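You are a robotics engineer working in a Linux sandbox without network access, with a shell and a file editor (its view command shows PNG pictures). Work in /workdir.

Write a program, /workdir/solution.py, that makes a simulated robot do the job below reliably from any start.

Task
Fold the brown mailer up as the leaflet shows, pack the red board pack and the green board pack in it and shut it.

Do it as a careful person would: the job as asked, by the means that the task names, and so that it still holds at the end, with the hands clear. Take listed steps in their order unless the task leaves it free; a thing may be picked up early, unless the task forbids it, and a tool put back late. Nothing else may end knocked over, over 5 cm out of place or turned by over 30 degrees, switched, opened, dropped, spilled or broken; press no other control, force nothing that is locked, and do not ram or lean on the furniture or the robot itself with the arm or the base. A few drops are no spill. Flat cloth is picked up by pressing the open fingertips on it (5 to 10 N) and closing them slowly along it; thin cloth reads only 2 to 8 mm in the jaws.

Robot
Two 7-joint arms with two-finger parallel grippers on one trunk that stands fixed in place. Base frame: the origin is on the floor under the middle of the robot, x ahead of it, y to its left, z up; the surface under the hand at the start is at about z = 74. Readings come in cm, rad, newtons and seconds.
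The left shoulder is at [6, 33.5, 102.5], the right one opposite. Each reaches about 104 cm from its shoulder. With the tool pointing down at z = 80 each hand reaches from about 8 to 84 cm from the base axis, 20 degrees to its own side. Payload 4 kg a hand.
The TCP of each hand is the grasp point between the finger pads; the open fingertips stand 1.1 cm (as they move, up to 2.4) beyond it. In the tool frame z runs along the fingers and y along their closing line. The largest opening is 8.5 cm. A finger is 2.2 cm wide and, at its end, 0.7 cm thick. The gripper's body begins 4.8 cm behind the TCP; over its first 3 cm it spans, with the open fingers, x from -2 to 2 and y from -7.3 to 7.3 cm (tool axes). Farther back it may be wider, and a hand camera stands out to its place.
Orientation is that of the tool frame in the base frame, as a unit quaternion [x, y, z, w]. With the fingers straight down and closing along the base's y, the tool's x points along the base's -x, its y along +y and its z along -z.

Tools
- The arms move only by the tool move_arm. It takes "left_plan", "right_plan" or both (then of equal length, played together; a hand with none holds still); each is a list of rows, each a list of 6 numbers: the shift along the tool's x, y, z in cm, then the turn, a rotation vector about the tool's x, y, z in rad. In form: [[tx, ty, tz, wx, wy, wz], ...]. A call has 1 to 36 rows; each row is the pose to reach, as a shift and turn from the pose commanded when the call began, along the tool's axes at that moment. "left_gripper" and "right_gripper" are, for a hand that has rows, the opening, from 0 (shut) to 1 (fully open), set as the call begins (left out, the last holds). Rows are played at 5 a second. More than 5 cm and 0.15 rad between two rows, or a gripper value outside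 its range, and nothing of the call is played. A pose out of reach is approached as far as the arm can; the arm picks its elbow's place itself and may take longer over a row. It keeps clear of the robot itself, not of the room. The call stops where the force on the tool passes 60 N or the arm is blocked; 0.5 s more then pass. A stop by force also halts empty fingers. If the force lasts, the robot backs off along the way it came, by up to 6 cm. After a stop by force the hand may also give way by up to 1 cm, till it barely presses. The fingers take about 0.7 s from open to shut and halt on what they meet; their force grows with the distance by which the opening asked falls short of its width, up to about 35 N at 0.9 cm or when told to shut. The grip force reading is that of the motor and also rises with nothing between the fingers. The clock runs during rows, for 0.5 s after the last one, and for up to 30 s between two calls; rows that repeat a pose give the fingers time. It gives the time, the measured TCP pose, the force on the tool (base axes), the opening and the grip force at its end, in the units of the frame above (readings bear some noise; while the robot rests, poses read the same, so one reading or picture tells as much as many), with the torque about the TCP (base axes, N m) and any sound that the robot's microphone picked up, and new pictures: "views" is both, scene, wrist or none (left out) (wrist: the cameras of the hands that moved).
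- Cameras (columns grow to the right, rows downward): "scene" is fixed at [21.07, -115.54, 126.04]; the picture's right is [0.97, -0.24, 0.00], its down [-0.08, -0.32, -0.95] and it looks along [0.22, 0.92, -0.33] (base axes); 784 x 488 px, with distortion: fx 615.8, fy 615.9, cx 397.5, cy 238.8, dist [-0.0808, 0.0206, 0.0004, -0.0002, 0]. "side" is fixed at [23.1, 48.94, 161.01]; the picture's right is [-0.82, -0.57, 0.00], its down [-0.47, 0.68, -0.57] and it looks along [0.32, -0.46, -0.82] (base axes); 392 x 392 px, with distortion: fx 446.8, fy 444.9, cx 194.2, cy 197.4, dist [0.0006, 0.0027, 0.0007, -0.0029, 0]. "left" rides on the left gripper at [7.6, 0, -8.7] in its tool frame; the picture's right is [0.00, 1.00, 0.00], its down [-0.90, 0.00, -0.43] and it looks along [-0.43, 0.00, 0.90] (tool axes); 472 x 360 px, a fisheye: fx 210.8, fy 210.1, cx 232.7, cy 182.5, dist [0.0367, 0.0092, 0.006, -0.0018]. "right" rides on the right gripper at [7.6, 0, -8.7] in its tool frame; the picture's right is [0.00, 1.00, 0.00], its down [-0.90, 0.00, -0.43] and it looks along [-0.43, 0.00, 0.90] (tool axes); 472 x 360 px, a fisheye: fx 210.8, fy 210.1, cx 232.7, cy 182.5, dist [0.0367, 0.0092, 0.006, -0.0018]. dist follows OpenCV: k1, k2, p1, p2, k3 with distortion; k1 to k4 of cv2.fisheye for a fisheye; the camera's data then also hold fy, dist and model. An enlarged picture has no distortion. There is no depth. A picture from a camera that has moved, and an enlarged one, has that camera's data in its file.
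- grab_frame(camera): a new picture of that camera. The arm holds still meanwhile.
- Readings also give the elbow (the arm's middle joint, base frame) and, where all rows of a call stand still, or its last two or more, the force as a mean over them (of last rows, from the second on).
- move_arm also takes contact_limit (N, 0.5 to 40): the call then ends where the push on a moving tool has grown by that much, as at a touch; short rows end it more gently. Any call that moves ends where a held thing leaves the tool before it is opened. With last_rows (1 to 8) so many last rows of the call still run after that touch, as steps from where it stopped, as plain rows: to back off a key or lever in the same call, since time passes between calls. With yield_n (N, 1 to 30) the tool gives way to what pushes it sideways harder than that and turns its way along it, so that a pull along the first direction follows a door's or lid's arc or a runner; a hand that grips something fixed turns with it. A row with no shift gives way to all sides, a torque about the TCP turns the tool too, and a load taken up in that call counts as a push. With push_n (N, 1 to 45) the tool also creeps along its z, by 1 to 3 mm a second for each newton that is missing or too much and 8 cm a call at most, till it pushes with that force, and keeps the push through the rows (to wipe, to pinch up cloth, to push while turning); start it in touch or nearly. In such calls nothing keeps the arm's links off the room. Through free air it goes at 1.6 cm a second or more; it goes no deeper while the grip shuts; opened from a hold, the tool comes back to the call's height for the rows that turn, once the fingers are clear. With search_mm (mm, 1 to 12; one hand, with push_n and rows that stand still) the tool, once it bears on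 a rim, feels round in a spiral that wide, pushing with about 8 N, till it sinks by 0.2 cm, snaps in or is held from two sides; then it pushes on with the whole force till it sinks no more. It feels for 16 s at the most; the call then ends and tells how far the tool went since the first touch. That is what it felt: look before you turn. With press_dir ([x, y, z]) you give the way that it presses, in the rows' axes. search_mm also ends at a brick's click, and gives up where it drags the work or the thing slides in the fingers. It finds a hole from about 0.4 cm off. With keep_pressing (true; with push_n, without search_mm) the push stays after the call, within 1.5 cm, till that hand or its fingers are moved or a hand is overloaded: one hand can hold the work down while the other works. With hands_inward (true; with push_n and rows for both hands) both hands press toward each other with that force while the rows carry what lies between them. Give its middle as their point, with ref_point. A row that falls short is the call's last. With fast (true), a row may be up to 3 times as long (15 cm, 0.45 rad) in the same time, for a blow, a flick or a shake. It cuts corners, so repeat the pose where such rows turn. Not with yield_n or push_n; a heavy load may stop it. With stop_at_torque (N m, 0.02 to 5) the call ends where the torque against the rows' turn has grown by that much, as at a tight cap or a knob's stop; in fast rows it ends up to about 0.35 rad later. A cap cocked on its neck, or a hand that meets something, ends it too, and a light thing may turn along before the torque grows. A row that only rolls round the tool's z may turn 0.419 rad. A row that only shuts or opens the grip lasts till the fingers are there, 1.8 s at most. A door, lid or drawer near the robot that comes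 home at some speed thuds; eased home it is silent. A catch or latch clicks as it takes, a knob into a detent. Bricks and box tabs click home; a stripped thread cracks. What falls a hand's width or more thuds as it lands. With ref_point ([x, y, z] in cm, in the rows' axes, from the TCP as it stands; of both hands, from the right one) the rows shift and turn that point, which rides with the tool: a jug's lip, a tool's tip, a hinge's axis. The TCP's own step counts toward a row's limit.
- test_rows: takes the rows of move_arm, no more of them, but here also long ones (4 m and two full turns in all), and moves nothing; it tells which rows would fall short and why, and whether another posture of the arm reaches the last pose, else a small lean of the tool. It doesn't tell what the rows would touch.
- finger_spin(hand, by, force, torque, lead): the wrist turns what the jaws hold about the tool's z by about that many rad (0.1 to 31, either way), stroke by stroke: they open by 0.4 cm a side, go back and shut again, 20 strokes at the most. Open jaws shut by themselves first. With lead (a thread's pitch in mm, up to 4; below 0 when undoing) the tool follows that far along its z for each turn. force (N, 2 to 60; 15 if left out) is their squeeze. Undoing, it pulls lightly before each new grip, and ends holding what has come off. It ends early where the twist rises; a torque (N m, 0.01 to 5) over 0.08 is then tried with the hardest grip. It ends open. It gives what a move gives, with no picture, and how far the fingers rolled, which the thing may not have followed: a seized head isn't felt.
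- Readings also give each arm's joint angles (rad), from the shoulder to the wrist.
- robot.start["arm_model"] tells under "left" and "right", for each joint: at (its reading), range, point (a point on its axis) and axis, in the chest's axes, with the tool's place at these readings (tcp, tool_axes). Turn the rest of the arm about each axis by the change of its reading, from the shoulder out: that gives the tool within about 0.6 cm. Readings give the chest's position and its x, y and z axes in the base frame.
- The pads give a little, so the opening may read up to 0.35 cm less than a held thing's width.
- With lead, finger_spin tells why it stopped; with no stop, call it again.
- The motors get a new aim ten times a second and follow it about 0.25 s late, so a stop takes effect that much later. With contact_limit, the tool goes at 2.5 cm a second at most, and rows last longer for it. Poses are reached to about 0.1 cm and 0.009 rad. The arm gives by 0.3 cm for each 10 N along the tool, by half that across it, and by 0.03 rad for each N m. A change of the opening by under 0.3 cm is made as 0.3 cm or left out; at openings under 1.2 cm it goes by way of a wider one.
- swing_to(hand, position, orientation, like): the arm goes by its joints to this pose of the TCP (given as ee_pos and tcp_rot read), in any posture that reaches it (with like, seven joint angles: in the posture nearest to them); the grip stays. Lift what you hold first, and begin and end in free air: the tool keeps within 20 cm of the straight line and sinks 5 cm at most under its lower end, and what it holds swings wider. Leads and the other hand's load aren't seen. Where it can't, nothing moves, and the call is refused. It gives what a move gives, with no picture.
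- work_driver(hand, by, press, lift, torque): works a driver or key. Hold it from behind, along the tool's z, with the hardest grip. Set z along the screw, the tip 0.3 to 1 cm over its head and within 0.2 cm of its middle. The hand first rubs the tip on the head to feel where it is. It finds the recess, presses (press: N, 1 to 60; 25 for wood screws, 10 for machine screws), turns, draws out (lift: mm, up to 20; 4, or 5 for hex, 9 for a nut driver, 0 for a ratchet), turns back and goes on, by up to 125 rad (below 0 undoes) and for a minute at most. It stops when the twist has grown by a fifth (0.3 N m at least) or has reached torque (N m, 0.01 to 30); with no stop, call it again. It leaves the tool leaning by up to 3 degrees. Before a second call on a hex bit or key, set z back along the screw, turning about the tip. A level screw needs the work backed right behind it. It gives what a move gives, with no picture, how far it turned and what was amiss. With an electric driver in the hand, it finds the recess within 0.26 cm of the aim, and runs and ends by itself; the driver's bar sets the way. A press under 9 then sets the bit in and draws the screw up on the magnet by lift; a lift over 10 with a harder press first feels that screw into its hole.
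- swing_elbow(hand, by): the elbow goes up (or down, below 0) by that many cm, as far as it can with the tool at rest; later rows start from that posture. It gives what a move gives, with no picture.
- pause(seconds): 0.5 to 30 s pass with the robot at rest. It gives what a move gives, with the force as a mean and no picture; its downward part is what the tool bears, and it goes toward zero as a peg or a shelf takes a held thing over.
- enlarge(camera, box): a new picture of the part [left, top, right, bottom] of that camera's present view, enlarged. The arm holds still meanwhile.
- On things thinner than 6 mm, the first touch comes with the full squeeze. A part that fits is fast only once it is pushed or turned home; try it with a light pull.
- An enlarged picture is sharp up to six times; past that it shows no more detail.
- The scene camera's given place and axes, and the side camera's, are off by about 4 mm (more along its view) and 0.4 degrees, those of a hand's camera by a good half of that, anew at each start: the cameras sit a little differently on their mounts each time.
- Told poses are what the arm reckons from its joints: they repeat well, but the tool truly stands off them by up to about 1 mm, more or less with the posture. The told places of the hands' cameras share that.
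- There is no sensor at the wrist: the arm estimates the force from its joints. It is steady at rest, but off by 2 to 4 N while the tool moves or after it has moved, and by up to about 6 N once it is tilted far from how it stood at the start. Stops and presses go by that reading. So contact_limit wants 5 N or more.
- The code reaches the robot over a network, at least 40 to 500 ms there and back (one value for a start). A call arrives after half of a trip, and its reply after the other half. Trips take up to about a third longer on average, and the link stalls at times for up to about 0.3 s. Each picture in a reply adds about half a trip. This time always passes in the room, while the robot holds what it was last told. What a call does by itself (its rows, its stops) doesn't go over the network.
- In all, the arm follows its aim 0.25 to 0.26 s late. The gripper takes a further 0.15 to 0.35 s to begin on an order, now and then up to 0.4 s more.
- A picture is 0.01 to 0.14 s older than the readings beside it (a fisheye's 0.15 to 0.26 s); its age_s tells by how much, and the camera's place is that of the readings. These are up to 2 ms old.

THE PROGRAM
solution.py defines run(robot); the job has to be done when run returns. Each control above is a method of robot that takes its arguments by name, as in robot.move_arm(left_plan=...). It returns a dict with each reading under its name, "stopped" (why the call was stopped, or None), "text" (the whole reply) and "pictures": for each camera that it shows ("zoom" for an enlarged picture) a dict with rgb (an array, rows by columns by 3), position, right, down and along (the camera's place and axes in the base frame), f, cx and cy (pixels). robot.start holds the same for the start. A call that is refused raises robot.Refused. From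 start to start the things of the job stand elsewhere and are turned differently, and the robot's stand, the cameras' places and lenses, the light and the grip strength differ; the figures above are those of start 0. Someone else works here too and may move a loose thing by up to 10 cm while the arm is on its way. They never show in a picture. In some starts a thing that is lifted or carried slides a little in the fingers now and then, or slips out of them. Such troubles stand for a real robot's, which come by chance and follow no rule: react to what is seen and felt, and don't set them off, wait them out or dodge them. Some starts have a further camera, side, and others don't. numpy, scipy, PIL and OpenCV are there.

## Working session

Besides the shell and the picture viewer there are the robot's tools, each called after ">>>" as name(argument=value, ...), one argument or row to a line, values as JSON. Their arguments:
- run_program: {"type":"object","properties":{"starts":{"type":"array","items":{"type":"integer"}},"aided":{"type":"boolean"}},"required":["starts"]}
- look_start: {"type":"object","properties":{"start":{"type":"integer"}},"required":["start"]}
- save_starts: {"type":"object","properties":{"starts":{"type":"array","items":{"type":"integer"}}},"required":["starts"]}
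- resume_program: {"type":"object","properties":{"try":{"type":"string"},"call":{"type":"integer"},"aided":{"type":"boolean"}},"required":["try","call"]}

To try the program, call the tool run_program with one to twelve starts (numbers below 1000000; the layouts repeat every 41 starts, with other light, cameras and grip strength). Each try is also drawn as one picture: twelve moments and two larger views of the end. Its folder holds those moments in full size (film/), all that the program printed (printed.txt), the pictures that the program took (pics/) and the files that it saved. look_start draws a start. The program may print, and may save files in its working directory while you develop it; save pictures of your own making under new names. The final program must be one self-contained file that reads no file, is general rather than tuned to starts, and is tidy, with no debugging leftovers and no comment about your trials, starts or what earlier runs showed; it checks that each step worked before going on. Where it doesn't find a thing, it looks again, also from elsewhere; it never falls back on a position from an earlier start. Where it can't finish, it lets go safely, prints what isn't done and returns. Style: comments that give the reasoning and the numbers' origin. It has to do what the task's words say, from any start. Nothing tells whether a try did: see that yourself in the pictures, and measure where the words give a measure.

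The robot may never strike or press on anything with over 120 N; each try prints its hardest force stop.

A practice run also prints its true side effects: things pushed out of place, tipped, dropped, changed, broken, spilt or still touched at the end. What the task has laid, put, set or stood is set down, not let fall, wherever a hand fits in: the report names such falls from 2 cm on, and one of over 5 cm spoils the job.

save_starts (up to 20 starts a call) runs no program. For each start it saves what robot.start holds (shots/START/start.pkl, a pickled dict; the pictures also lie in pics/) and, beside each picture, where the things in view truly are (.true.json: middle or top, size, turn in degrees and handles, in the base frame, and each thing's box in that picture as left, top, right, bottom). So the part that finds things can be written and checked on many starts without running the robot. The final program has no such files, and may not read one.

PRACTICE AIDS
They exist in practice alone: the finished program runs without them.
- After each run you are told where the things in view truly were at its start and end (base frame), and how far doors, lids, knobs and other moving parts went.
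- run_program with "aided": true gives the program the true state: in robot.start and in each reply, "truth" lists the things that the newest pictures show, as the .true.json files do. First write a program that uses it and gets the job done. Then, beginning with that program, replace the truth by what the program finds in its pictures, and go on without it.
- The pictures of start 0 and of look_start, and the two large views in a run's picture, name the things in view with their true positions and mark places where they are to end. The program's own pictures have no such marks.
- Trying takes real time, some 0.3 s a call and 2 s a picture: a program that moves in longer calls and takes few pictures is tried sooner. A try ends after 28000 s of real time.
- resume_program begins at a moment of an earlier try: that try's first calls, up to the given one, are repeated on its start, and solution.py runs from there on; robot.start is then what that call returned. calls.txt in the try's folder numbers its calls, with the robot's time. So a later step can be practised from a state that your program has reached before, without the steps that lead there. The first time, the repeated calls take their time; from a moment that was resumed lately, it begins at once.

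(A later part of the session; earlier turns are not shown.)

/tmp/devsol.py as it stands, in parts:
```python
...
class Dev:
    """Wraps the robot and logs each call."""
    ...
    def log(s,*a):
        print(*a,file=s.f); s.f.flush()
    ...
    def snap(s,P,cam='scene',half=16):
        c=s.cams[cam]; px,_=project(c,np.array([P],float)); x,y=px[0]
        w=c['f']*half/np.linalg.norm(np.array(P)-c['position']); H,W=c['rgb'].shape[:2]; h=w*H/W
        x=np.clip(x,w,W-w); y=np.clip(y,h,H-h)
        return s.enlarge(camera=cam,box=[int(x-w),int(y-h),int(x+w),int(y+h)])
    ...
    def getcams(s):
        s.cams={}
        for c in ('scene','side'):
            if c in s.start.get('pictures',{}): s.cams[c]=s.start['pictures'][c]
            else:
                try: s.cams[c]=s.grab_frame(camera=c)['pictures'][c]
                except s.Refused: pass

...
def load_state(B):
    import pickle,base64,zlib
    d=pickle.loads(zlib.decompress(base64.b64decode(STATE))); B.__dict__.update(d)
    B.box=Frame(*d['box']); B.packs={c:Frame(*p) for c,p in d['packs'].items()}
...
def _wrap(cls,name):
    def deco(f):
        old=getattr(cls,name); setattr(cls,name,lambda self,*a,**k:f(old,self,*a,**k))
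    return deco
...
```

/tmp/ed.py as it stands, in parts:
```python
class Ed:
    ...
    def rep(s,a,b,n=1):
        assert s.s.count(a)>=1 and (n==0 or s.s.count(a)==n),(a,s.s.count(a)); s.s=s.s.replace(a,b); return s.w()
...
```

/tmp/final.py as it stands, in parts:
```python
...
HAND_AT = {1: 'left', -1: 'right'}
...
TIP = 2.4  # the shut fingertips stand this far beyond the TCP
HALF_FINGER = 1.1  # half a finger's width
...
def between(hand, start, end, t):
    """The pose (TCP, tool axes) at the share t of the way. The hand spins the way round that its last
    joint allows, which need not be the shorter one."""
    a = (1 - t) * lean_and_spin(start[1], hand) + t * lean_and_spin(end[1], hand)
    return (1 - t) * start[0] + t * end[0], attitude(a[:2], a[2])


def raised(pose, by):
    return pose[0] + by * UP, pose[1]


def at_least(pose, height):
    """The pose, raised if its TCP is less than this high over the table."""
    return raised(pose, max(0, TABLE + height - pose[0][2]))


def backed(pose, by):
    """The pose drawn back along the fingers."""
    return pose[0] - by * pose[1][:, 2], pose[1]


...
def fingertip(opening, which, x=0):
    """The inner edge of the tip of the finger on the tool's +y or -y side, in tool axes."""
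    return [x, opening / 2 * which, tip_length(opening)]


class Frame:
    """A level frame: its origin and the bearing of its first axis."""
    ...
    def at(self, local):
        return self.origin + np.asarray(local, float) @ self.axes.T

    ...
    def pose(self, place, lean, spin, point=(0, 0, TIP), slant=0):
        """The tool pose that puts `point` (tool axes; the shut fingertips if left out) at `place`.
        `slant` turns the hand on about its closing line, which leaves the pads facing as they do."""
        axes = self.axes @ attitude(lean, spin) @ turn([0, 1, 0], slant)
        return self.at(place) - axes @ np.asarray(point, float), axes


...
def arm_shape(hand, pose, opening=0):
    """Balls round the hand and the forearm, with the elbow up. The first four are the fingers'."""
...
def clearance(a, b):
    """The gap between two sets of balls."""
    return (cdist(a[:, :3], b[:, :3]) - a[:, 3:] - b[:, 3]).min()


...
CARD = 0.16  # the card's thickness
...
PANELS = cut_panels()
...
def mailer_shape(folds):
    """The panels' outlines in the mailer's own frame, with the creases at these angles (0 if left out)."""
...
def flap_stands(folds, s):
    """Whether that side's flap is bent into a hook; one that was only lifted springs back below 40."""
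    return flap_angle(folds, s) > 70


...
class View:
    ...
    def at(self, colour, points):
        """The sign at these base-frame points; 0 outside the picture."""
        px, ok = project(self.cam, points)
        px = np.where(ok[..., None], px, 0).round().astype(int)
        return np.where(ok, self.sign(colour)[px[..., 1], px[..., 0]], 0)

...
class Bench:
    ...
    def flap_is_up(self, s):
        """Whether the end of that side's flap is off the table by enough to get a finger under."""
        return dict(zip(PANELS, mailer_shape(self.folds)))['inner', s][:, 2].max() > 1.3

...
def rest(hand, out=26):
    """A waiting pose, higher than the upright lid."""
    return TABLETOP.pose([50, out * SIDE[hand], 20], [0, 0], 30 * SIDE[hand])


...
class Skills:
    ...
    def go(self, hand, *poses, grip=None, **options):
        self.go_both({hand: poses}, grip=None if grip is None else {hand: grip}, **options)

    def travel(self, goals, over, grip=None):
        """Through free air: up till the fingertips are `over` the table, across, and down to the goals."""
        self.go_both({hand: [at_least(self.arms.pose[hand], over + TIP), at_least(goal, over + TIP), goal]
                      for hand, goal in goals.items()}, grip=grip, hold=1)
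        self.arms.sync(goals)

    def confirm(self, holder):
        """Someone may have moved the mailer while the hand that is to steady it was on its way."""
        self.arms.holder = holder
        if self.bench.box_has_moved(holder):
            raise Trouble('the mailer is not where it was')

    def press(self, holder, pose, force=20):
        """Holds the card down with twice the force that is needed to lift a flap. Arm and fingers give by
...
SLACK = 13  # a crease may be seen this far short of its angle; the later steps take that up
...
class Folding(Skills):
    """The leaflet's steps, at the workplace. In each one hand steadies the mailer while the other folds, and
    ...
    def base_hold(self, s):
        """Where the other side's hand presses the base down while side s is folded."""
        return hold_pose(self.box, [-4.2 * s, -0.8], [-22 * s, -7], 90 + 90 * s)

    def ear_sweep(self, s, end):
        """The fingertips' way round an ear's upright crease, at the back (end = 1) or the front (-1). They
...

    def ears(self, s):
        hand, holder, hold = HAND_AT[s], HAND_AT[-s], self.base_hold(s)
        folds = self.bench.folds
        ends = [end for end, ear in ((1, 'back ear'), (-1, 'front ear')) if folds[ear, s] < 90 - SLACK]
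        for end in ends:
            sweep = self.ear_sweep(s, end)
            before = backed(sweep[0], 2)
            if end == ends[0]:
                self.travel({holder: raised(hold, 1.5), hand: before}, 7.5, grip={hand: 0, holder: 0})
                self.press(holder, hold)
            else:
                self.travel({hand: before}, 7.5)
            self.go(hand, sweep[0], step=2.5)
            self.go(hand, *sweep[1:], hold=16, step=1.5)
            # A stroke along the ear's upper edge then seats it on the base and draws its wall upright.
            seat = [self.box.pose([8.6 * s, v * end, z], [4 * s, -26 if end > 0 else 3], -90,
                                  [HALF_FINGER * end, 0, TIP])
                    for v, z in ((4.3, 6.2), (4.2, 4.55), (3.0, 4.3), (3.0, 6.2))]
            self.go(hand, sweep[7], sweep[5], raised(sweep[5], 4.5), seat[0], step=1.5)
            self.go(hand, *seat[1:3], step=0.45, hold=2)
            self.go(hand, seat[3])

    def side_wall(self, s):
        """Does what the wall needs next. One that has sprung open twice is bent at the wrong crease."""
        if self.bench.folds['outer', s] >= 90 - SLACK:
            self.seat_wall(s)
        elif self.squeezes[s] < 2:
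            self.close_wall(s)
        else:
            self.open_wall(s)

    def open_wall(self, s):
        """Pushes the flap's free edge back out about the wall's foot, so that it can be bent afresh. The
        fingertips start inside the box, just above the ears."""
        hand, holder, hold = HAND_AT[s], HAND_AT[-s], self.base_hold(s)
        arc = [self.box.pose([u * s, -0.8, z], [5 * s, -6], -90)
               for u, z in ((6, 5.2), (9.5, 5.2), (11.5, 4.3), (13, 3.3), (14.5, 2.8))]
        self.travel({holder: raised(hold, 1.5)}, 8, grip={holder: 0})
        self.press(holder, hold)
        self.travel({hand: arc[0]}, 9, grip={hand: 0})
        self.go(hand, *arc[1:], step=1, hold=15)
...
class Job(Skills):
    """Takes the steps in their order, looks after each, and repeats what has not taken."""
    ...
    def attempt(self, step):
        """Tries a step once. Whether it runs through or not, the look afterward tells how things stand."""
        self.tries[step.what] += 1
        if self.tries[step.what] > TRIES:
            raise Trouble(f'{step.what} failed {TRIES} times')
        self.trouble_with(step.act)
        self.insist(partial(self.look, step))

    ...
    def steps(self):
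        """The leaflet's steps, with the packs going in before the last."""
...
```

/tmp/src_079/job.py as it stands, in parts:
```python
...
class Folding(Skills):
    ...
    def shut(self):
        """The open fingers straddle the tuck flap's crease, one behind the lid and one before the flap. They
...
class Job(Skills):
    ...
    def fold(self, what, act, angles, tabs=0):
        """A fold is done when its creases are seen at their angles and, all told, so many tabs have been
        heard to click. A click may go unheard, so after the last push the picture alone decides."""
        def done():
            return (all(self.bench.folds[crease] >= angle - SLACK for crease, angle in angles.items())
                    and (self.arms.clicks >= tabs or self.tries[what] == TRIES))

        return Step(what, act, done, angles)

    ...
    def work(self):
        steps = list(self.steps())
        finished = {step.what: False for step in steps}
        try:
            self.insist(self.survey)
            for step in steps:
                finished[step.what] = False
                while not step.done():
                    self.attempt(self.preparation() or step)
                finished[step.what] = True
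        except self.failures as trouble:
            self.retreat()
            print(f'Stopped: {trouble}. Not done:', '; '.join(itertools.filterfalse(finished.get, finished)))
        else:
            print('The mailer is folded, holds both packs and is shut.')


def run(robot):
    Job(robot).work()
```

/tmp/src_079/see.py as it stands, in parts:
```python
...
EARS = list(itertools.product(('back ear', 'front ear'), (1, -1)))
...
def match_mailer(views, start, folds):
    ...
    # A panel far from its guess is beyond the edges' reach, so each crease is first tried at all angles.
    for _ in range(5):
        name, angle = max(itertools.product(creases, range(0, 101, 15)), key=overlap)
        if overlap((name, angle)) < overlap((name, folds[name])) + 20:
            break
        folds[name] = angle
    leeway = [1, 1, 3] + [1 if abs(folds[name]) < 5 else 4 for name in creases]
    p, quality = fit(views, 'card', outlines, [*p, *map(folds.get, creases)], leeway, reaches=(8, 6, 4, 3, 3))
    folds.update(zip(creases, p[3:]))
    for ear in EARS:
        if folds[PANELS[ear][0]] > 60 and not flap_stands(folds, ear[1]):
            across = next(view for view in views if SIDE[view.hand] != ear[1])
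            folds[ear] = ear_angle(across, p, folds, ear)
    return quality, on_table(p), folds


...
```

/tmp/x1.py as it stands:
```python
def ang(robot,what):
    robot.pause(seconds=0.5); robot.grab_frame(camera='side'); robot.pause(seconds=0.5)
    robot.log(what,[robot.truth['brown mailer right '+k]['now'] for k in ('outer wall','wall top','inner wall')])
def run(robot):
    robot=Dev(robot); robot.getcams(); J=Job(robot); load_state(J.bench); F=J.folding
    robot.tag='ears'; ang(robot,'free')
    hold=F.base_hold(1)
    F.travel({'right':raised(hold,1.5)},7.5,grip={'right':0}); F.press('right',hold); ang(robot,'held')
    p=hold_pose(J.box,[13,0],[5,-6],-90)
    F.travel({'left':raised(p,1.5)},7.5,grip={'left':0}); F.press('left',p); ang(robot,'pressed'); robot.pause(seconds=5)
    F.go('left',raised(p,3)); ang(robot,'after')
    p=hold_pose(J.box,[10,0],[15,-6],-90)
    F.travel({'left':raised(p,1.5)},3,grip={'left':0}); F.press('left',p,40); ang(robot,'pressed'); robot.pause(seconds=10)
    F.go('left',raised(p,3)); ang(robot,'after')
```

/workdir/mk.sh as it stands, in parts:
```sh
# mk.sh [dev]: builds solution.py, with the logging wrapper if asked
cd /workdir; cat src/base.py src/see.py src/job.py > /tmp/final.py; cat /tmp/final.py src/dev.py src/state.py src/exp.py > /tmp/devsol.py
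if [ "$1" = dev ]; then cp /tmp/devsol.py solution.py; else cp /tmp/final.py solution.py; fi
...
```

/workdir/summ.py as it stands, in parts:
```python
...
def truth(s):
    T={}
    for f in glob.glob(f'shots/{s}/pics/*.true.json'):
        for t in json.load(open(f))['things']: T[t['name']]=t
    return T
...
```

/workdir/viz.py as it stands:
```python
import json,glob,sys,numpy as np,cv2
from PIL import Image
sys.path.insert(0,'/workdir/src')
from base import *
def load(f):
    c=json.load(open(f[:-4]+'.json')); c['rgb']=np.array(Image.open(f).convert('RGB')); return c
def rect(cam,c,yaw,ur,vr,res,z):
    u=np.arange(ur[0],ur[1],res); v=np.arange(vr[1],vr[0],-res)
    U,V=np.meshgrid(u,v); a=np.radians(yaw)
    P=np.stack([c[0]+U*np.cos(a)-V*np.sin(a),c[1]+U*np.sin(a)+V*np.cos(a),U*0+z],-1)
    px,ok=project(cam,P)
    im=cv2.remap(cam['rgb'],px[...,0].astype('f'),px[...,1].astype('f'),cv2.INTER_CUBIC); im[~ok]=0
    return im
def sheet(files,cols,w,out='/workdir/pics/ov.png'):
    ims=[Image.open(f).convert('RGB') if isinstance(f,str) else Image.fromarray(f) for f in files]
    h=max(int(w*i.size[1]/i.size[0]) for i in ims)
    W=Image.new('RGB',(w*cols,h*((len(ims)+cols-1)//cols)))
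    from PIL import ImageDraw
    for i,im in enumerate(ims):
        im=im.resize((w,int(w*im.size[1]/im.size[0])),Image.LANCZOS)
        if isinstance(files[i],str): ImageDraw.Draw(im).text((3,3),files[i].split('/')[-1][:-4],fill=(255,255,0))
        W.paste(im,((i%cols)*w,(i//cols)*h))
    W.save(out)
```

>>> resume_program(
  try="080_start8226",
  call=157,
  aided=true,
)

```text
start 8226: the program crashed; ended at 329 s after 5 calls; force stops 0; side effects: none; picture: runs/082_start8226/film.png
truly, at the start (base frame, cm): brown mailer middle [47.7, 14.1, 74.1], turned 174.0 degrees; red board pack middle [62.3, 26.6, 75.0], turned -103.0 degrees; brown mailer inside top [47.6, 13.7, 74.2], turned 174.0 degrees; green board pack middle [55.0, -24.9, 75.0], turned 74.0 degrees; brown mailer tuck flap middle [45.1, -9.1, 74.1], turned to -0.0 degrees (shut 90.0, open 0.0); brown mailer left lid wing middle [55.6, -2.9, 74.1], turned to 0.0 degrees (shut 90.0, open 0.0); brown mailer lid middle [46.0, -1.6, 74.1], turned to -0.0 degrees (shut 90.0, open 0.0); brown mailer front wall middle [48.5, 22.0, 74.1], turned to 0.0 degrees (shut 90.0, open 0.0); brown mailer right front ear middle [37.6, 23.0, 74.1], turned to -0.0 degrees (shut 90.0, open 0.0); brown mailer left front ear middle [59.5, 20.7, 74.1], turned to -0.0 degrees (shut 90.0, open 0.0); brown mailer left back ear middle [57.8, 5.2, 74.1], turned to 0.0 degrees (shut 90.0, open 0.0); brown mailer back wall middle [46.8, 6.2, 74.1], turned to -0.0 degrees (shut 90.0, open 0.0); brown mailer right outer wall middle [36.5, 15.3, 74.1], turned to -0.0 degrees (shut 90.0, open 0.0); brown mailer right lid wing middle [36.3, -0.8, 74.1], turned to 0.0 degrees (shut 90.0, open 0.0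); brown mailer left outer wall middle [58.8, 12.9, 74.1], turned to -0.0 degrees (shut 90.0, open 0.0); brown mailer right wall top middle [34.0, 15.6, 74.1], turned to 0.0 degrees (shut 90.0, open 0.0)
truly, at the end (base frame, cm): brown mailer middle [50.2, -0.8, 74.1], turned 89.0 degrees; red board pack middle [62.4, 29.0, 75.0], turned -102.0 degrees; brown mailer inside top [49.8, -0.8, 74.2], turned 89.0 degrees; green board pack middle [60.6, -26.0, 75.0], turned 73.0 degrees; brown mailer left lid wing middle [43.9, -10.4, 84.5], turned to -1.0 degrees (shut 90.0, open 0.0); brown mailer right lid wing middle [44.4, 9.1, 84.5], turned to 0.0 degrees (shut 90.0, open 0.0); brown mailer right inner wall middle [50.5, 15.2, 75.4], turned to 25.0 degrees (shut 90.0, open 0.0); brown mailer left inner wall middle [49.8, -17.1, 74.2], turned to 0.2 degrees (shut 90.0, open 0.0); brown mailer left wall top middle [49.8, -14.6, 74.1], turned to 1.3 degrees (shut 90.0, open 0.0); brown mailer right wall top middle [50.5, 13.0, 74.3], turned to 1.2 degrees (shut 90.0, open 0.0); brown mailer left front ear middle [53.3, -9.5, 76.4], turned to 88.1 degrees (shut 90.0, open 0.0); brown mailer right back ear middle [44.3, 10.3, 76.3], turned to -8.9 degrees (shut 90.0, open 0.0); brown mailer left back ear middle [46.7, -9.4, 76.4], turned to 87.1 degrees (shut 90.0, open 0.0); brown mailer left outer wall middle [49.9, -12.0, 74.1], turned to 0.0 degrees (shut 90.0, open 0.0); brown mailer tuck flap middle [44.0, -0.6, 91.8], turned to 0.9 degrees (shut 90.0, open 0.0); brown mailer right front ear middle [56.6, 10.0, 76.3], turned to -11.1 degrees (shut 90.0, open 0.0)
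truly, parts that move: brown mailer tuck flap turns from 90 (shut) to 0 (open) degrees: -0 at the start, -0.4 to 4.1 on the way, 0.9 at the end; brown mailer left lid wing turns from 90 (shut) to 0 (open) degrees: 0 at the start, -1 to 0.5 on the way, -1 at the end; brown mailer lid turns from 90 (shut) to 0 (open) degrees: -0 at the start, -0 to 14.2 on the way, 0.3 at the end; brown mailer front wall turns from 90 (shut) to 0 (open) degrees: 0 at the start, 0 to 148.7 on the way, 87.1 at the end; brown mailer right front ear turns from 90 (shut) to 0 (open) degrees: -0 at the start, -27.5 to 0.2 on the way, -11.1 at the end; brown mailer left front ear turns from 90 (shut) to 0 (open) degrees: -0 at the start, -27.5 to 155.5 on the way, 88.1 at the end; brown mailer left back ear turns from 90 (shut) to 0 (open) degrees: 0 at the start, -24.1 to 153.7 on the way, 87.1 at the end; brown mailer back wall turns from 90 (shut) to 0 (open) degrees: -0 at the start, -0 to 150.7 on the way, 87.8 at the end
Traceback (most recent call last):
  File "solution.py", line 1870, in run
    robot.tag='ears'; ang(robot,'free')
                      ~~~^^^^^^^^^^^^^^
  File "solution.py", line 1867, in ang
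    robot.log(what,[robot.truth['brown mailer right '+k]['now'] for k in ('outer wall','wall top','inner wall')])
                    ~~~~~~~~~~~^^^^^^^^^^^^^^^^^^^^^^^^^
KeyError: 'brown mailer right outer wall'
```

```bash
cd /workdir; ./lg - x
```

```text
0 star  L:[50.0,26.0,96.4]f[-3,-2,1]o8.51 R:[50.0,-26.0,96.4]o8.51 [50.2,-0.8] y89 lbe87 lfe88 rbe-9 rfe-11 ri25 
3 paus EARS 
5 paus 
```

```bash
cd /workdir && python3 - <<'E'
s=open('/tmp/x1.py').read()
a=s.index('def ang'); b=s.index('def run')
s='''def ang(robot,what):
    robot.truth.clear()
    for c in ('left','side'): robot.grab_frame(camera=c)
    robot.log(what,[robot.truth.get('brown mailer right '+k,{}).get('now') for k in ('outer wall','wall top','inner wall')])
'''+s[b:]
open('/tmp/x1.py','w').write(s)
E
./inj "$(cat /tmp/x1.py)"
```

```text
(no output)
```

>>> resume_program(
  try="080_start8226",
  call=157,
  aided=true,
)

```text
start 8226: the program ran to its end; ended at 366 s after 30 calls; force stops 0; side effects: pk box is still touched; picture: runs/083_start8226/film.png
truly, at the start (base frame, cm): brown mailer middle [47.7, 14.1, 74.1], turned 174.0 degrees; red board pack middle [62.3, 26.6, 75.0], turned -103.0 degrees; brown mailer inside top [47.6, 13.7, 74.2], turned 174.0 degrees; green board pack middle [55.0, -24.9, 75.0], turned 74.0 degrees; brown mailer tuck flap middle [45.1, -9.1, 74.1], turned to -0.0 degrees (shut 90.0, open 0.0); brown mailer left lid wing middle [55.6, -2.9, 74.1], turned to 0.0 degrees (shut 90.0, open 0.0); brown mailer lid middle [46.0, -1.6, 74.1], turned to -0.0 degrees (shut 90.0, open 0.0); brown mailer front wall middle [48.5, 22.0, 74.1], turned to 0.0 degrees (shut 90.0, open 0.0); brown mailer right front ear middle [37.6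, 23.0, 74.1], turned to -0.0 degrees (shut 90.0, open 0.0); brown mailer left front ear middle [59.5, 20.7, 74.1], turned to -0.0 degrees (shut 90.0, open 0.0); brown mailer left back ear middle [57.8, 5.2, 74.1], turned to 0.0 degrees (shut 90.0, open 0.0); brown mailer back wall middle [46.8, 6.2, 74.1], turned to -0.0 degrees (shut 90.0, open 0.0); brown mailer right outer wall middle [36.5, 15.3, 74.1], turned to -0.0 degrees (shut 90.0, open 0.0); brown mailer right lid wing middle [36.3, -0.8, 74.1], turned to 0.0 degrees (shut 90.0, open 0.0); brown mailer left outer wall middle [58.8, 12.9, 74.1], turned to -0.0 degrees (shut 90.0, open 0.0); brown mailer right wall top middle [34.0, 15.6, 74.1], turned to 0.0 degrees (shut 90.0, open 0.0)
truly, at the end (base frame, cm): brown mailer middle [50.2, -0.8, 74.1], turned 89.0 degrees; red board pack middle [62.4, 29.0, 75.0], turned -102.0 degrees; brown mailer inside top [49.8, -0.8, 74.2], turned 89.0 degrees; green board pack middle [60.6, -26.0, 75.0], turned 73.0 degrees; brown mailer left front ear middle [53.4, -9.5, 76.4], turned to 88.1 degrees (shut 90.0, open 0.0); brown mailer right outer wall middle [50.5, 10.4, 74.2], turned to 2.7 degrees (shut 90.0, open 0.0); brown mailer left back ear middle [46.8, -9.4, 76.4], turned to 87.1 degrees (shut 90.0, open 0.0); brown mailer right back ear middle [44.4, 10.3, 76.3], turned to -8.9 degrees (shut 90.0, open 0.0); brown mailer right wall top middle [50.5, 13.0, 74.3], turned to 1.1 degrees (shut 90.0, open 0.0); brown mailer front wall middle [56.0, -0.9, 76.4], turned to 87.1 degrees (shut 90.0, open 0.0); brown mailer right lid wing middle [44.5, 9.1, 84.5], turned to 0.0 degrees (shut 90.0, open 0.0); brown mailer right inner wall middle [50.6, 15.2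, 75.5], turned to 24.9 degrees (shut 90.0, open 0.0); brown mailer left outer wall middle [50.0, -12.0, 74.1], turned to 0.0 degrees (shut 90.0, open 0.0); brown mailer back wall middle [44.6, -0.7, 76.5], turned to 87.8 degrees (shut 90.0, open 0.0); brown mailer right front ear middle [56.7, 10.0, 76.3], turned to -11.1 degrees (shut 90.0, open 0.0); brown mailer left wall top middle [50.0, -14.6, 74.1], turned to 1.3 degrees (shut 90.0, open 0.0)
truly, parts that move: brown mailer tuck flap turns from 90 (shut) to 0 (open) degrees: -0 at the start, -0 to 0.9 on the way, 0.9 at the end; brown mailer left lid wing turns from 90 (shut) to 0 (open) degrees: 0 at the start, -1 to 0 on the way, -1 at the end; brown mailer lid turns from 90 (shut) to 0 (open) degrees: -0 at the start, -0 to 0.3 on the way, 0.3 at the end; brown mailer front wall turns from 90 (shut) to 0 (open) degrees: 0 at the start, 0 to 87.1 on the way, 87.1 at the end; brown mailer right front ear turns from 90 (shut) to 0 (open) degrees: -0 at the start, -11.1 to -0 on the way, -11.1 at the end; brown mailer left front ear turns from 90 (shut) to 0 (open) degrees: -0 at the start, -0 to 88.1 on the way, 88.1 at the end; brown mailer left back ear turns from 90 (shut) to 0 (open) degrees: 0 at the start, 0 to 87.1 on the way, 87.1 at the end; brown mailer back wall turns from 90 (shut) to 0 (open) degrees: -0 at the start, -0 to 87.8 on the way, 87.8 at the end
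```

```bash
cd /workdir; ./lg - x
```

```text
0 star  L:[50.0,26.0,96.4]f[-3,-2,1]o8.51 R:[50.0,-26.0,96.4]o8.51 [50.2,-0.8] y89 lbe87 lfe88 rbe-9 rfe-11 ri25 
free [None, 1.2, 25.0]
5 EARS R:[50.9,-5.0,78.2]o0.0 F87 B88 ro2 
6 R:[50.8,-5.0,76.8]f[0,0,5] 
7 L:[50.0,26.0,96.5] R:[50.8,-5.0,76.7]f[-4,-3,19] 
held [2.3, None, None]
11 L:[49.5,12.0,78.2]o0.0 
12 L:[49.6,12.0,76.6]f[-2,0,9] ro-0 
13 L:f[-6,2,21] 
pressed [-0.1, 1.1, 25.0]
17 paus R:[50.9,-5.0,76.7] 
18 L:[49.5,12.1,79.6]f[0,0,1] ro3 
after [2.7, 1.1, 24.9]
21 L:[49.5,9.4,78.2] 
22 L:[49.5,9.4,76.6]f[-2,0,7] ro-0 
23 L:[49.5,9.4,76.5]f[-12,6,42] 
pressed [-0.0, 1.1, 24.9]
27 paus 
28 L:[49.5,9.5,79.6]f[-1,-1,0] ro3 
after [2.7, 1.1, 24.9]
```

```bash
cd /workdir && ./lg 70_4110 turn | cut -c1-150; ./lg 70_4113 turn | cut -c1-150; sed -n 49,100p runs/080_start8226/calls.txt | awk '{printf "%s:%s:%s ", $1,$2,substr($4,1,4)}'
```

```text
49 TURN 
52 L:o0.0 
53 L:f[0,1,3] 
54 L:f[-4,5,17] 
56 R:o0.0 
57 R:f[0,-1,4] 
58 R:f[0,-2,8] 
59 R:f[-2,-6,5] 
61 R:f[-5,-12,6] rt8 ri9 
62 R:f[1,-1,5] ro2 rt13 ri46 
63 ro0 rt1 ri20 
64 R:f[1,-4,3]o4.0 
65 R:f[0,-4,6] 
66 R:f[1,-3,3] ri22 
67 R:o1.19 ro6 rt8 ri34 
68 ro14 ri32 
69 R:f[4,2,3]o0.19 [50.3,-2.6] y-121 ro10 rt10 ri46 
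70 L:f[1,0,0] R:f[2,-1,3] [50.1,-2.9] y-121 rt12 
71 R:f[3,-4,0] [48.7,3.8,74.2] y131 ri48 
72 R:f[4,-1,3] [50.1,0.2] y90 
73 R:f[2,-1,0]o3.48 [50.1,-1.1] y89 ro3 rt2 ri29 
74 [49.9,-1.0] y90 ro0 ri26 
57 TURN R:f[2,-1,-2] 
60 R:o0.0 
61 R:f[-2,-1,5] 
62 R:f[-6,-6,17] 
64 L:o0.0 
66 L:f[-1,-2,4] 
67 L:f[-4,7,4] 
68 L:f[-5,8,1] R:f[-3,-4,16] lt9 li10 
69 L:f[-6,8,10] lt2 li50 
70 L:f[-1,0,0] lt0 li22 
71 L:o4.01 
72 L:f[2,0,0] 
73 lt2 li26 
74 L:o1.2 lo6 lt8 li38 
75 lo12 li36 
76 L:o0.21 lo9 lt11 li48 
77 R:f[2,-1,0] [60.9,15.9] y-56 
78 [60.1,-5.4,74.2] y21 
79 L:o3.48 [61.5,-4.8] y21 lo2 lt2 li27 
80 [61.4,-4.7] y21 
88 TURN 
93 L:f[0,-3,-1] R:o0.0 
94 R:f[0,-2,5] 
95 R:f[-5,-5,17] 
97 L:o0.0 [61.5,-4.7] y21 
98 L:o4.01 
100 lo0 
101 L:o1.2 lo6 lt6 li38 
102 lo12 
103 L:f[3,-1,-1]o0.21 lo9 lt10 li49 
104 R:f[3,-2,0] [61.2,-4.8] y21 
105 L:f[-1,-2,-1] [57.0,-2.2] y69 
106 L:o3.48 [57.4,-1.1,74.2] y69 lo4 lt2 li30 
107 [57.4,-1.1] y69 lo1 li27 
113 TURN R:f[1,-2,0] 
116 L:o0.0 
117 L:f[-2,2,6] 
118 L:f[-6,5,16] 
120 R:o0.0 
121 R:o4.01 
122 R:f[1,-2,4] 
123 R:f[1,-2,0] 
124 R:o1.2 lo6 lt6 li39 
125 lo12 
126 R:f[3,2,-2]o0.21 [57.4,-1.2] y69 lo10 lt9 li48 
127 L:f[0,-2,0] R:f[2,-2,0] [57.4,-1.3] y69 
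128 [53.6,-0.2] y90 lo8 li50 
129 R:o3.48 [53.6,0.8,74.2] y91 lo4 lt2 li29 
130 R:f[3,1,1] [53.6,0.8] y91 lo1 li27 
49:97.3:move 50:97.6:test 51:98.0:test 52:103.0:move 53:104.3:move 54:105.3:move 55:105.5:grab 56:110.6:move 57:111.6:move 58:112.8:move 59:114.2:move 60:115.9:move 61:117.3:move 62:118.4:move 63:121.4:move 64:122.8:move 65:124.3:move 66:125.5:move 67:127.3:move 68:129.4:move 69:133.4:move 70:139.1:move 71:140.8:move 72:141.6:move 73:145.4:move 74:149.2:move 75:149.3:grab 76:149.6:grab 77:152.9:move 78:154.9:move 79:155.2:test 80:155.5:test 81:159.8:move 82:161.0:move 83:162.1:move 84:162.2:grab 85:166.6:move 86:169.7:move 87:171.0:move 88:172.5:move 89:173.7:move 90:174.8:move 91:176.9:move 92:180.6:move 93:183.9:move 94:185.7:move 95:186.6:move 96:189.4:move 97:193.2:move 98:193.3:grab 99:193.6:grab 100:196.7:move 
```

```bash
cd /workdir && cat ed.py; PYTHONPATH=. python3 - <<'E'
s=open('src/job.py').read()
a=s.index("    def ears(self, s):"); b=s.index("    def side_wall(self, s):")
new='''    def ears(self, s):
        holder, hold, folds = HAND_AT[-s], self.base_hold(s), self.bench.folds
        ends = {end: ear for end, ear in ((1, 'back ear'), (-1, 'front ear')) if folds[ear, s] < 90 - SLACK}
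        self.travel({holder: raised(hold, 1.5)}, 7.5, grip={holder: 0})
        self.press(holder, hold)
        if flap_stands(folds, s):
            return self.flatten_flap(s)
        for end, ear in ends.items():
            if self.bench.flap_is_up(s) and folds[ear, s] < 25:
                self.start_ear(s, end)
            self.fold_ear(s, end)
            if end > min(ends):
                self.confirm(holder)  # an ear that had caught would have turned the mailer instead

    def flatten_flap(self, s):
        """An inner wall that has been knocked upright is in the hand's way, so it is pushed down again."""
        hand = HAND_AT[s]
        arc = [self.box.pose([u * s, -0.8, z], [5 * s, -6], -90)
               for u, z in ((11, 3.5), (14, 3.3), (15.8, 2), (16.5, 0.3))]
        self.travel({hand: arc[0]}, 7.5, grip={hand: 0})
        self.go(hand, *arc[1:], step=1, hold=25)
        self.go(hand, raised(arc[-1], 4), step=1.5)

    def start_ear(self, s, end):
        """An ear clears the flat side flap by only 0.15 cm, and a flap that has been the handle may stand
        higher. So one finger slides ahead and keeps it down while the other brings the ear over its edge."""
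        hand, gap = HAND_AT[s], 5.2
        first, last = (self.box.pose([13 * s, v * end, CARD], [28 * s, -5 * end], 90 - 90 * s,
                                     fingertip(gap, s * end, HALF_FINGER)) for v in (3.2, -2.2))
        self.travel({hand: backed(first, 6)}, 7.5, grip={hand: gap})
        self.go(hand, backed(first, 1), first, last, step=1.2, hold=3)
        self.go(hand, backed(last, 6), step=1.5)

    def fold_ear(self, s, end):
        hand, sweep = HAND_AT[s], self.ear_sweep(s, end)
        self.travel({hand: backed(sweep[0], 2)}, 7.5, grip={hand: 0})
        self.go(hand, sweep[0], step=2.5)
        self.go(hand, *sweep[1:], hold=16, step=1.5)
        # A stroke along the ear's upper edge then seats it on the base and draws its wall upright.
        seat = [self.box.pose([8.6 * s, v * end, z], [4 * s, -26 if end > 0 else 3], -90,
                              [HALF_FINGER * end, 0, TIP])
                for v, z in ((4.3, 6.2), (4.2, 4.55), (3.0, 4.3), (3.0, 6.2))]
        self.go(hand, sweep[7], sweep[5], raised(sweep[5], 4.5), seat[0], step=1.5)
        self.go(hand, *seat[1:3], step=0.45, hold=2)
        self.go(hand, seat[3])

'''
open('src/job.py','w').write(s[:a]+new+s[b:])
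E
cat > /tmp/x1.py <<'E'
@_wrap(Folding,'go')
def _(old,self,hand,*p,**k):
    old(self,hand,*p,views='wrist',**k)
    if k.get('step')==1.2: self.arms.robot.snap(self.box.at([11,0,3]),'side',half=14)
def run(robot):
    robot=Dev(robot); robot.getcams(); J=Job(robot); load_state(J.bench)
    J.attempt(list(J.steps())[3])
E
./inj "$(cat /tmp/x1.py)"
python3 - <<'E'
import sys; sys.path.insert(0,'/tmp')
from final import *
# clearance of the finger/hand from the wing on the way from the fork to the sweep
box=Frame([50,0,74],90)
for s in (1,-1):
    hand=HAND_AT[s]; F=Folding.__new__(Folding); F.bench=type('B',(),{'box':box})
    wing=box.at(dict(zip(PANELS,mailer_shape({'front':88,'back':88})))['wing',s]); W=np.column_stack([wing,0*wing[:,0]])
    first,last=(box.pose([13*s,v,CARD],[28*s,-5],90-90*s,fingertip(5.2,s,HALF_FINGER)) for v in (3.2,-2.2))
    sw=backed(F.ear_sweep(s,1)[0],2); up=lambda p:at_least(p,7.5+TIP)
    for n,(a,b,g) in dict(rest_fork=(rest(hand),up(backed(first,6)),5.2),down=(backed(first,6),first,5.2),slide=(first,last,5.2),fork_sweep=(up(backed(last,6)),up(sw),0),rest_sweep=(rest(hand),up(sw),0)).items():
        print(s,n,np.round([clearance(arm_shape(hand,between(hand,a,b,t),g),W) for t in np.linspace(0,1,11)],1))
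E
```

```text
class Ed:
    def __init__(s,f): s.f='/workdir/src/'+f; s.s=open(s.f).read()
    def swap(s,name,new,until):
        a=s.s.index(name); b=s.s.index(until,a+5) if until else len(s.s); s.s=s.s[:a]+new+s.s[b:]; return s.w()
    def rep(s,a,b,n=1):
        assert s.s.count(a)>=1 and (n==0 or s.s.count(a)==n),(a,s.s.count(a)); s.s=s.s.replace(a,b); return s.w()
    def add(s,t): s.s+=t; return s.w()
    def w(s): open(s.f,'w').write(s.s); return s
1 rest_fork [14.5 13.2 11.9 10.7  9.6  8.5  7.5  6.4  5.1  4.   3. ]
1 down [ 3.3  3.3  3.1  2.6  2.   1.5  1.   0.5  0.  -0.3 -0.6]
1 slide [-0.6 -0.2  0.2  0.7  1.   1.   1.   1.   1.2  1.4  1.6]
1 fork_sweep [4.5 4.3 4.  3.3 2.7 2.  1.4 1.2 1.1 1.5 2.4]
1 rest_sweep [15.7 13.8 12.  10.2  8.5  6.9  5.4  4.2  3.2  2.6  2.4]
-1 rest_fork [14.5 13.2 11.9 10.7  9.6  8.5  7.5  6.4  5.1  4.   3. ]
-1 down [ 3.3  3.3  3.1  2.6  2.   1.5  1.   0.5  0.  -0.3 -0.6]
-1 slide [-0.6 -0.2  0.2  0.7  1.   1.   1.   1.   1.2  1.4  1.6]
-1 fork_sweep [4.5 4.3 4.  3.3 2.7 2.  1.4 1.2 1.1 1.5 2.4]
-1 rest_sweep [15.7 13.8 12.  10.2  8.5  6.9  5.4  4.2  3.2  2.6  2.4]
```

```bash
cd /workdir && PYTHONPATH=. python3 -c "
from ed import Ed
Ed('job.py').rep('[13 * s, v * end, CARD], [28 * s','[13.2 * s, v * end, CARD], [32 * s')" && ./inj "$(cat /tmp/x1.py)"
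```

```text
(no output)
```

>>> resume_program(
  try="080_start8226",
  call=157,
  aided=true,
)

```text
start 8226: the program ran to its end; ended at 399 s after 32 calls; force stops 0; side effects: none; picture: runs/084_start8226/film.png
truly, at the start (base frame, cm): brown mailer middle [47.7, 14.1, 74.1], turned 174.0 degrees; red board pack middle [62.3, 26.6, 75.0], turned -103.0 degrees; brown mailer inside top [47.6, 13.7, 74.2], turned 174.0 degrees; green board pack middle [55.0, -24.9, 75.0], turned 74.0 degrees; brown mailer tuck flap middle [45.1, -9.1, 74.1], turned to -0.0 degrees (shut 90.0, open 0.0); brown mailer left lid wing middle [55.6, -2.9, 74.1], turned to 0.0 degrees (shut 90.0, open 0.0); brown mailer lid middle [46.0, -1.6, 74.1], turned to -0.0 degrees (shut 90.0, open 0.0); brown mailer front wall middle [48.5, 22.0, 74.1], turned to 0.0 degrees (shut 90.0, open 0.0); brown mailer right front ear middle [37.6, 23.0, 74.1], turned to -0.0 degrees (shut 90.0, open 0.0); brown mailer left front ear middle [59.5, 20.7, 74.1], turned to -0.0 degrees (shut 90.0, open 0.0); brown mailer left back ear middle [57.8, 5.2, 74.1], turned to 0.0 degrees (shut 90.0, open 0.0); brown mailer back wall middle [46.8, 6.2, 74.1], turned to -0.0 degrees (shut 90.0, open 0.0); brown mailer right outer wall middle [36.5, 15.3, 74.1], turned to -0.0 degrees (shut 90.0, open 0.0); brown mailer right lid wing middle [36.3, -0.8, 74.1], turned to 0.0 degrees (shut 90.0, open 0.0); brown mailer left outer wall middle [58.8, 12.9, 74.1], turned to -0.0 degrees (shut 90.0, open 0.0); brown mailer right wall top middle [34.0, 15.6, 74.1], turned to 0.0 degrees (shut 90.0, open 0.0)
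truly, at the end (base frame, cm): brown mailer middle [50.3, -0.7, 74.1], turned 89.0 degrees; red board pack middle [62.4, 29.0, 75.0], turned -102.0 degrees; brown mailer inside top [49.9, -0.7, 74.2], turned 89.0 degrees; green board pack middle [60.6, -26.0, 75.0], turned 73.0 degrees; brown mailer left lid wing middle [44.1, -10.3, 84.5], turned to -1.0 degrees (shut 90.0, open 0.0); brown mailer right lid wing middle [44.5, 9.1, 84.5], turned to 0.0 degrees (shut 90.0, open 0.0); brown mailer right inner wall middle [50.5, 15.3, 75.4], turned to 24.8 degrees (shut 90.0, open 0.0); brown mailer left inner wall middle [50.0, -17.0, 74.2], turned to 0.2 degrees (shut 90.0, open 0.0); brown mailer left wall top middle [50.0, -14.5, 74.1], turned to 1.2 degrees (shut 90.0, open 0.0); brown mailer right wall top middle [50.5, 13.1, 74.3], turned to 1.1 degrees (shut 90.0, open 0.0); brown mailer left front ear middle [53.4, -9.4, 76.4], turned to 88.1 degrees (shut 90.0, open 0.0); brown mailer left back ear middle [46.8, -9.4, 76.4], turned to 87.0 degrees (shut 90.0, open 0.0); brown mailer left outer wall middle [50.1, -11.9, 74.1], turned to 0.0 degrees (shut 90.0, open 0.0); brown mailer tuck flap middle [44.2, -0.6, 91.8], turned to 0.8 degrees (shut 90.0, open 0.0); brown mailer right back ear middle [47.2, 8.0, 76.4], turned to 87.3 degrees (shut 90.0, open 0.0); brown mailer right outer wall middle [50.5, 10.5, 74.2], turned to 2.5 degrees (shut 90.0, open 0.0)
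truly, parts that move: brown mailer tuck flap turns from 90 (shut) to 0 (open) degrees: -0 at the start, -0 to 0.9 on the way, 0.8 at the end; brown mailer left lid wing turns from 90 (shut) to 0 (open) degrees: 0 at the start, -1 to 0 on the way, -1 at the end; brown mailer lid turns from 90 (shut) to 0 (open) degrees: -0 at the start, -0 to 0.3 on the way, 0.3 at the end; brown mailer front wall turns from 90 (shut) to 0 (open) degrees: 0 at the start, 0 to 90.6 on the way, 87.3 at the end; brown mailer right front ear turns from 90 (shut) to 0 (open) degrees: -0 at the start, -11.1 to 155.6 on the way, 88.3 at the end; brown mailer left front ear turns from 90 (shut) to 0 (open) degrees: -0 at the start, -0 to 88.1 on the way, 88.1 at the end; brown mailer left back ear turns from 90 (shut) to 0 (open) degrees: 0 at the start, 0 to 87.1 on the way, 87 at the end; brown mailer back wall turns from 90 (shut) to 0 (open) degrees: -0 at the start, -0 to 91.8 on the way, 88 at the end
```

```bash
cd /workdir; ./lg - ; python3 -c "
from viz import *
d=sorted(glob.glob('runs/*'))[-1]
f=sorted(glob.glob(d+'/pics/*.png'))
z=[x for x in f if 'zoom' in x]; l=[x for x in f if 'left' in x]
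sheet(z+l[1:4]+f[-1:],3,420)"
```

```text
0 star  L:f[-3,-2,1]o8.51 R:o8.51 [50.2,-0.8] y89 lbe87 lfe88 rbe-9 rfe-11 ri25 
3 EARS1 R:o0.0 F87 B88 ro2 
4 R:f[-2,2,6] 
5 R:f[-7,-1,20] 
7 L:o5.25 
8 B91 rbe42 ro0 
10 L:f[0,-2,2] B88 rbe19 ro2 
11 L:o0.0 
13 B82 rbe154 
14 L:f[0,0,-1] B80 rbe87 
15 L:f[-2,-1,4] [50.2,-0.7] y89 B92 
16 L:f[0,-2,1] B88 
18 L:o5.28 
19 F90 rfe45 ro-0 
21 F87 rfe20 ro2 
22 L:o0.0 R:f[-4,0,19] 
24 [50.3,-0.7] y89 F82 rfe156 
25 rfe88 
26 L:f[0,-1,5] F91 rfe90 
27 L:f[0,-2,2] F87 rfe88 
28 LOOK R:f[-1,2,1] 
29 L:o8.51 R:o8.51 
pack red True [62.4, 28.7, 74.0] 82 0 [0.98]
pack green True [60.5, -26.0, 74.0] 73 0 [0.97]
SEEN 32 q0.96 [-0.03, -0.11] -0.0 front82/87 inner+:30/25
```

View /workdir/pics/ov.png

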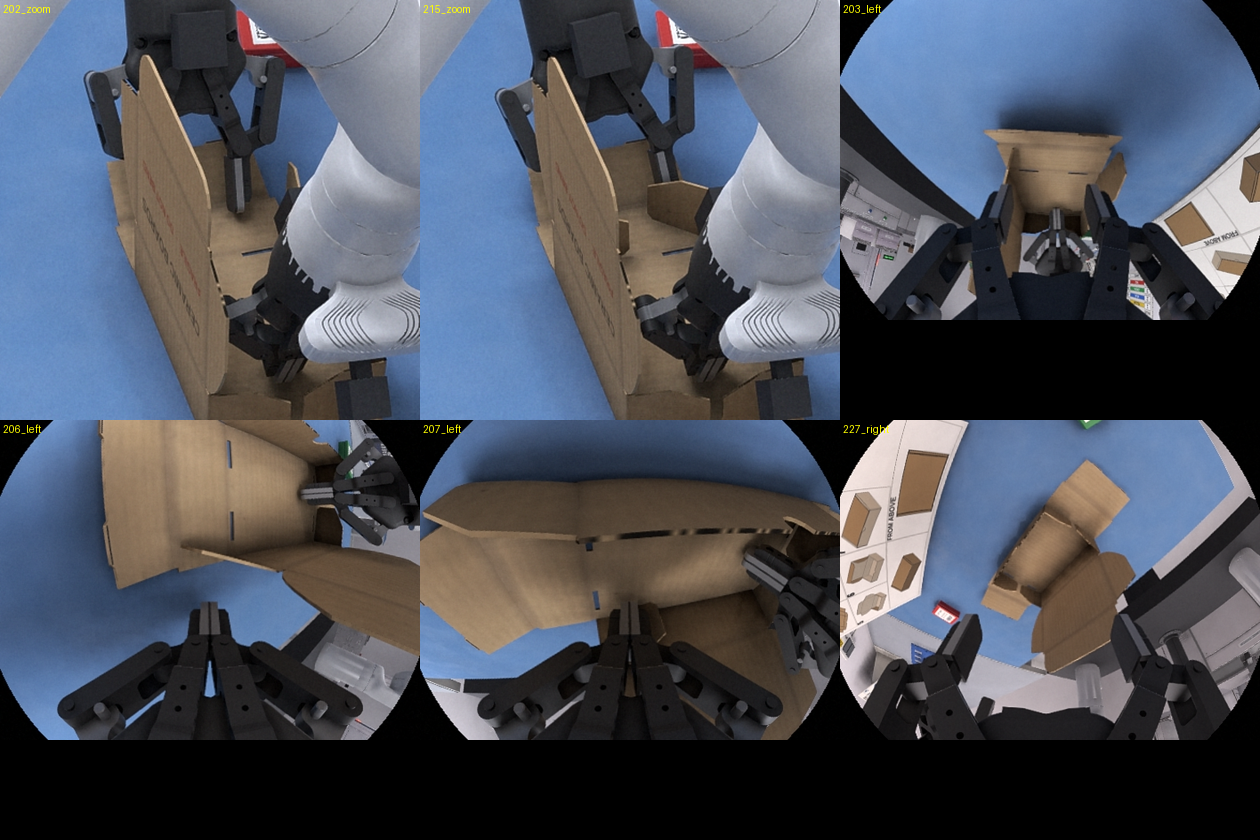

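```bash
cd /workdir && PYTHONPATH=. python3 - <<'E'
from ed import Ed
Ed('see.py').rep('''    folds.update(zip(creases, p[3:]))
    for ear in EARS:
''','''    # An ear that cannot be seen is left out, lest the guess be taken for a measure.
    folds = dict(zip(creases, p[3:]))
    for ear in EARS:
''')
Ed('job.py').rep('''heard to click. A click may go unheard, so after the last push the picture alone decides."""''',
 '''heard to click. If the last push has brought no click either, the work goes on without it."""''').rep('''            print('The mailer is folded, holds both packs and is shut.')
''','''            print('The mailer is folded, holds both packs and is shut.')
            if self.arms.clicks < 4:
                print('Not done: not all four tabs of the side walls were heard to click home.')
''')
E
./st /tmp/s8226_189.pkl; ./inj ""
```

```text
(no output)
```

>>> resume_program(
  try="080_start8226",
  call=189,
  aided=true,
)

```text
start 8226: the program ran to its end; ended at 923 s after 254 calls; force stops 0; side effects: none; picture: runs/085_start8226/film.png
truly, at the start (base frame, cm): brown mailer middle [47.7, 14.1, 74.1], turned 174.0 degrees; red board pack middle [62.3, 26.6, 75.0], turned -103.0 degrees; brown mailer inside top [47.6, 13.7, 74.2], turned 174.0 degrees; green board pack middle [55.0, -24.9, 75.0], turned 74.0 degrees; brown mailer tuck flap middle [45.1, -9.1, 74.1], turned to -0.0 degrees (shut 90.0, open 0.0); brown mailer left lid wing middle [55.6, -2.9, 74.1], turned to 0.0 degrees (shut 90.0, open 0.0); brown mailer lid middle [46.0, -1.6, 74.1], turned to -0.0 degrees (shut 90.0, open 0.0); brown mailer front wall middle [48.5, 22.0, 74.1], turned to 0.0 degrees (shut 90.0, open 0.0); brown mailer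 right front ear middle [37.6, 23.0, 74.1], turned to -0.0 degrees (shut 90.0, open 0.0); brown mailer left front ear middle [59.5, 20.7, 74.1], turned to -0.0 degrees (shut 90.0, open 0.0); brown mailer left back ear middle [57.8, 5.2, 74.1], turned to 0.0 degrees (shut 90.0, open 0.0); brown mailer back wall middle [46.8, 6.2, 74.1], turned to -0.0 degrees (shut 90.0, open 0.0); brown mailer right outer wall middle [36.5, 15.3, 74.1], turned to -0.0 degrees (shut 90.0, open 0.0); brown mailer right lid wing middle [36.3, -0.8, 74.1], turned to 0.0 degrees (shut 90.0, open 0.0); brown mailer left outer wall middle [58.8, 12.9, 74.1], turned to -0.0 degrees (shut 90.0, open 0.0); brown mailer right wall top middle [34.0, 15.6, 74.1], turned to 0.0 degrees (shut 90.0, open 0.0)
truly, at the end (base frame, cm): brown mailer middle [50.9, -0.1, 74.1], turned 89.0 degrees; red board pack middle [51.0, 3.2, 75.2], turned -91.0 degrees; brown mailer inside top [50.5, -0.1, 74.2], turned 89.0 degrees; green board pack middle [51.1, -3.6, 75.2], turned 89.0 degrees; brown mailer left wall top middle [50.8, -8.8, 78.8], turned to 90.7 degrees (shut 90.0, open 0.0); brown mailer right wall top middle [51.0, 8.5, 78.8], turned to 95.0 degrees (shut 90.0, open 0.0); brown mailer left outer wall middle [50.7, -9.0, 76.5], turned to 89.4 degrees (shut 90.0, open 0.0); brown mailer right outer wall middle [51.0, 8.7, 76.5], turned to 89.5 degrees (shut 90.0, open 0.0); brown mailer left lid wing middle [50.9, -8.2, 76.9], turned to 88.0 degrees (shut 90.0, open 0.0); brown mailer left inner wall middle [50.8, -8.5, 76.5], turned to 89.0 degrees (shut 90.0, open 0.0); brown mailer right lid wing middle [51.2, 7.9, 76.9], turned to 87.4 degrees (shut 90.0, open 0.0); brown mailer left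 back ear middle [47.6, -8.7, 76.2], turned to 89.5 degrees (shut 90.0, open 0.0); brown mailer right inner wall middle [51.0, 8.3, 76.4], turned to 85.3 degrees (shut 90.0, open 0.0); brown mailer left front ear middle [54.0, -8.8, 76.3], turned to 89.5 degrees (shut 90.0, open 0.0); brown mailer right back ear middle [47.9, 8.5, 76.2], turned to 89.5 degrees (shut 90.0, open 0.0); brown mailer right front ear middle [54.2, 8.4, 76.3], turned to 89.5 degrees (shut 90.0, open 0.0)
truly, parts that move: brown mailer tuck flap turns from 90 (shut) to 0 (open) degrees: -0 at the start, -4.7 to 106.2 on the way, 88.4 at the end; brown mailer left lid wing turns from 90 (shut) to 0 (open) degrees: 0 at the start, -0.9 to 151.4 on the way, 88 at the end; brown mailer lid turns from 90 (shut) to 0 (open) degrees: -0 at the start, -15.4 to 91 on the way, 91 at the end; brown mailer front wall turns from 90 (shut) to 0 (open) degrees: 0 at the start, 0 to 91.9 on the way, 89.3 at the end; brown mailer right front ear turns from 90 (shut) to 0 (open) degrees: -0 at the start, -10.9 to 157.6 on the way, 89.5 at the end; brown mailer left front ear turns from 90 (shut) to 0 (open) degrees: -0 at the start, -0 to 96.5 on the way, 89.5 at the end; brown mailer left back ear turns from 90 (shut) to 0 (open) degrees: 0 at the start, 0 to 90 on the way, 89.5 at the end; brown mailer back wall turns from 90 (shut) to 0 (open) degrees: -0 at the start, -0 to 91.8 on the way, 90.2 at the end
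The mailer is folded, holds both packs and is shut.
```

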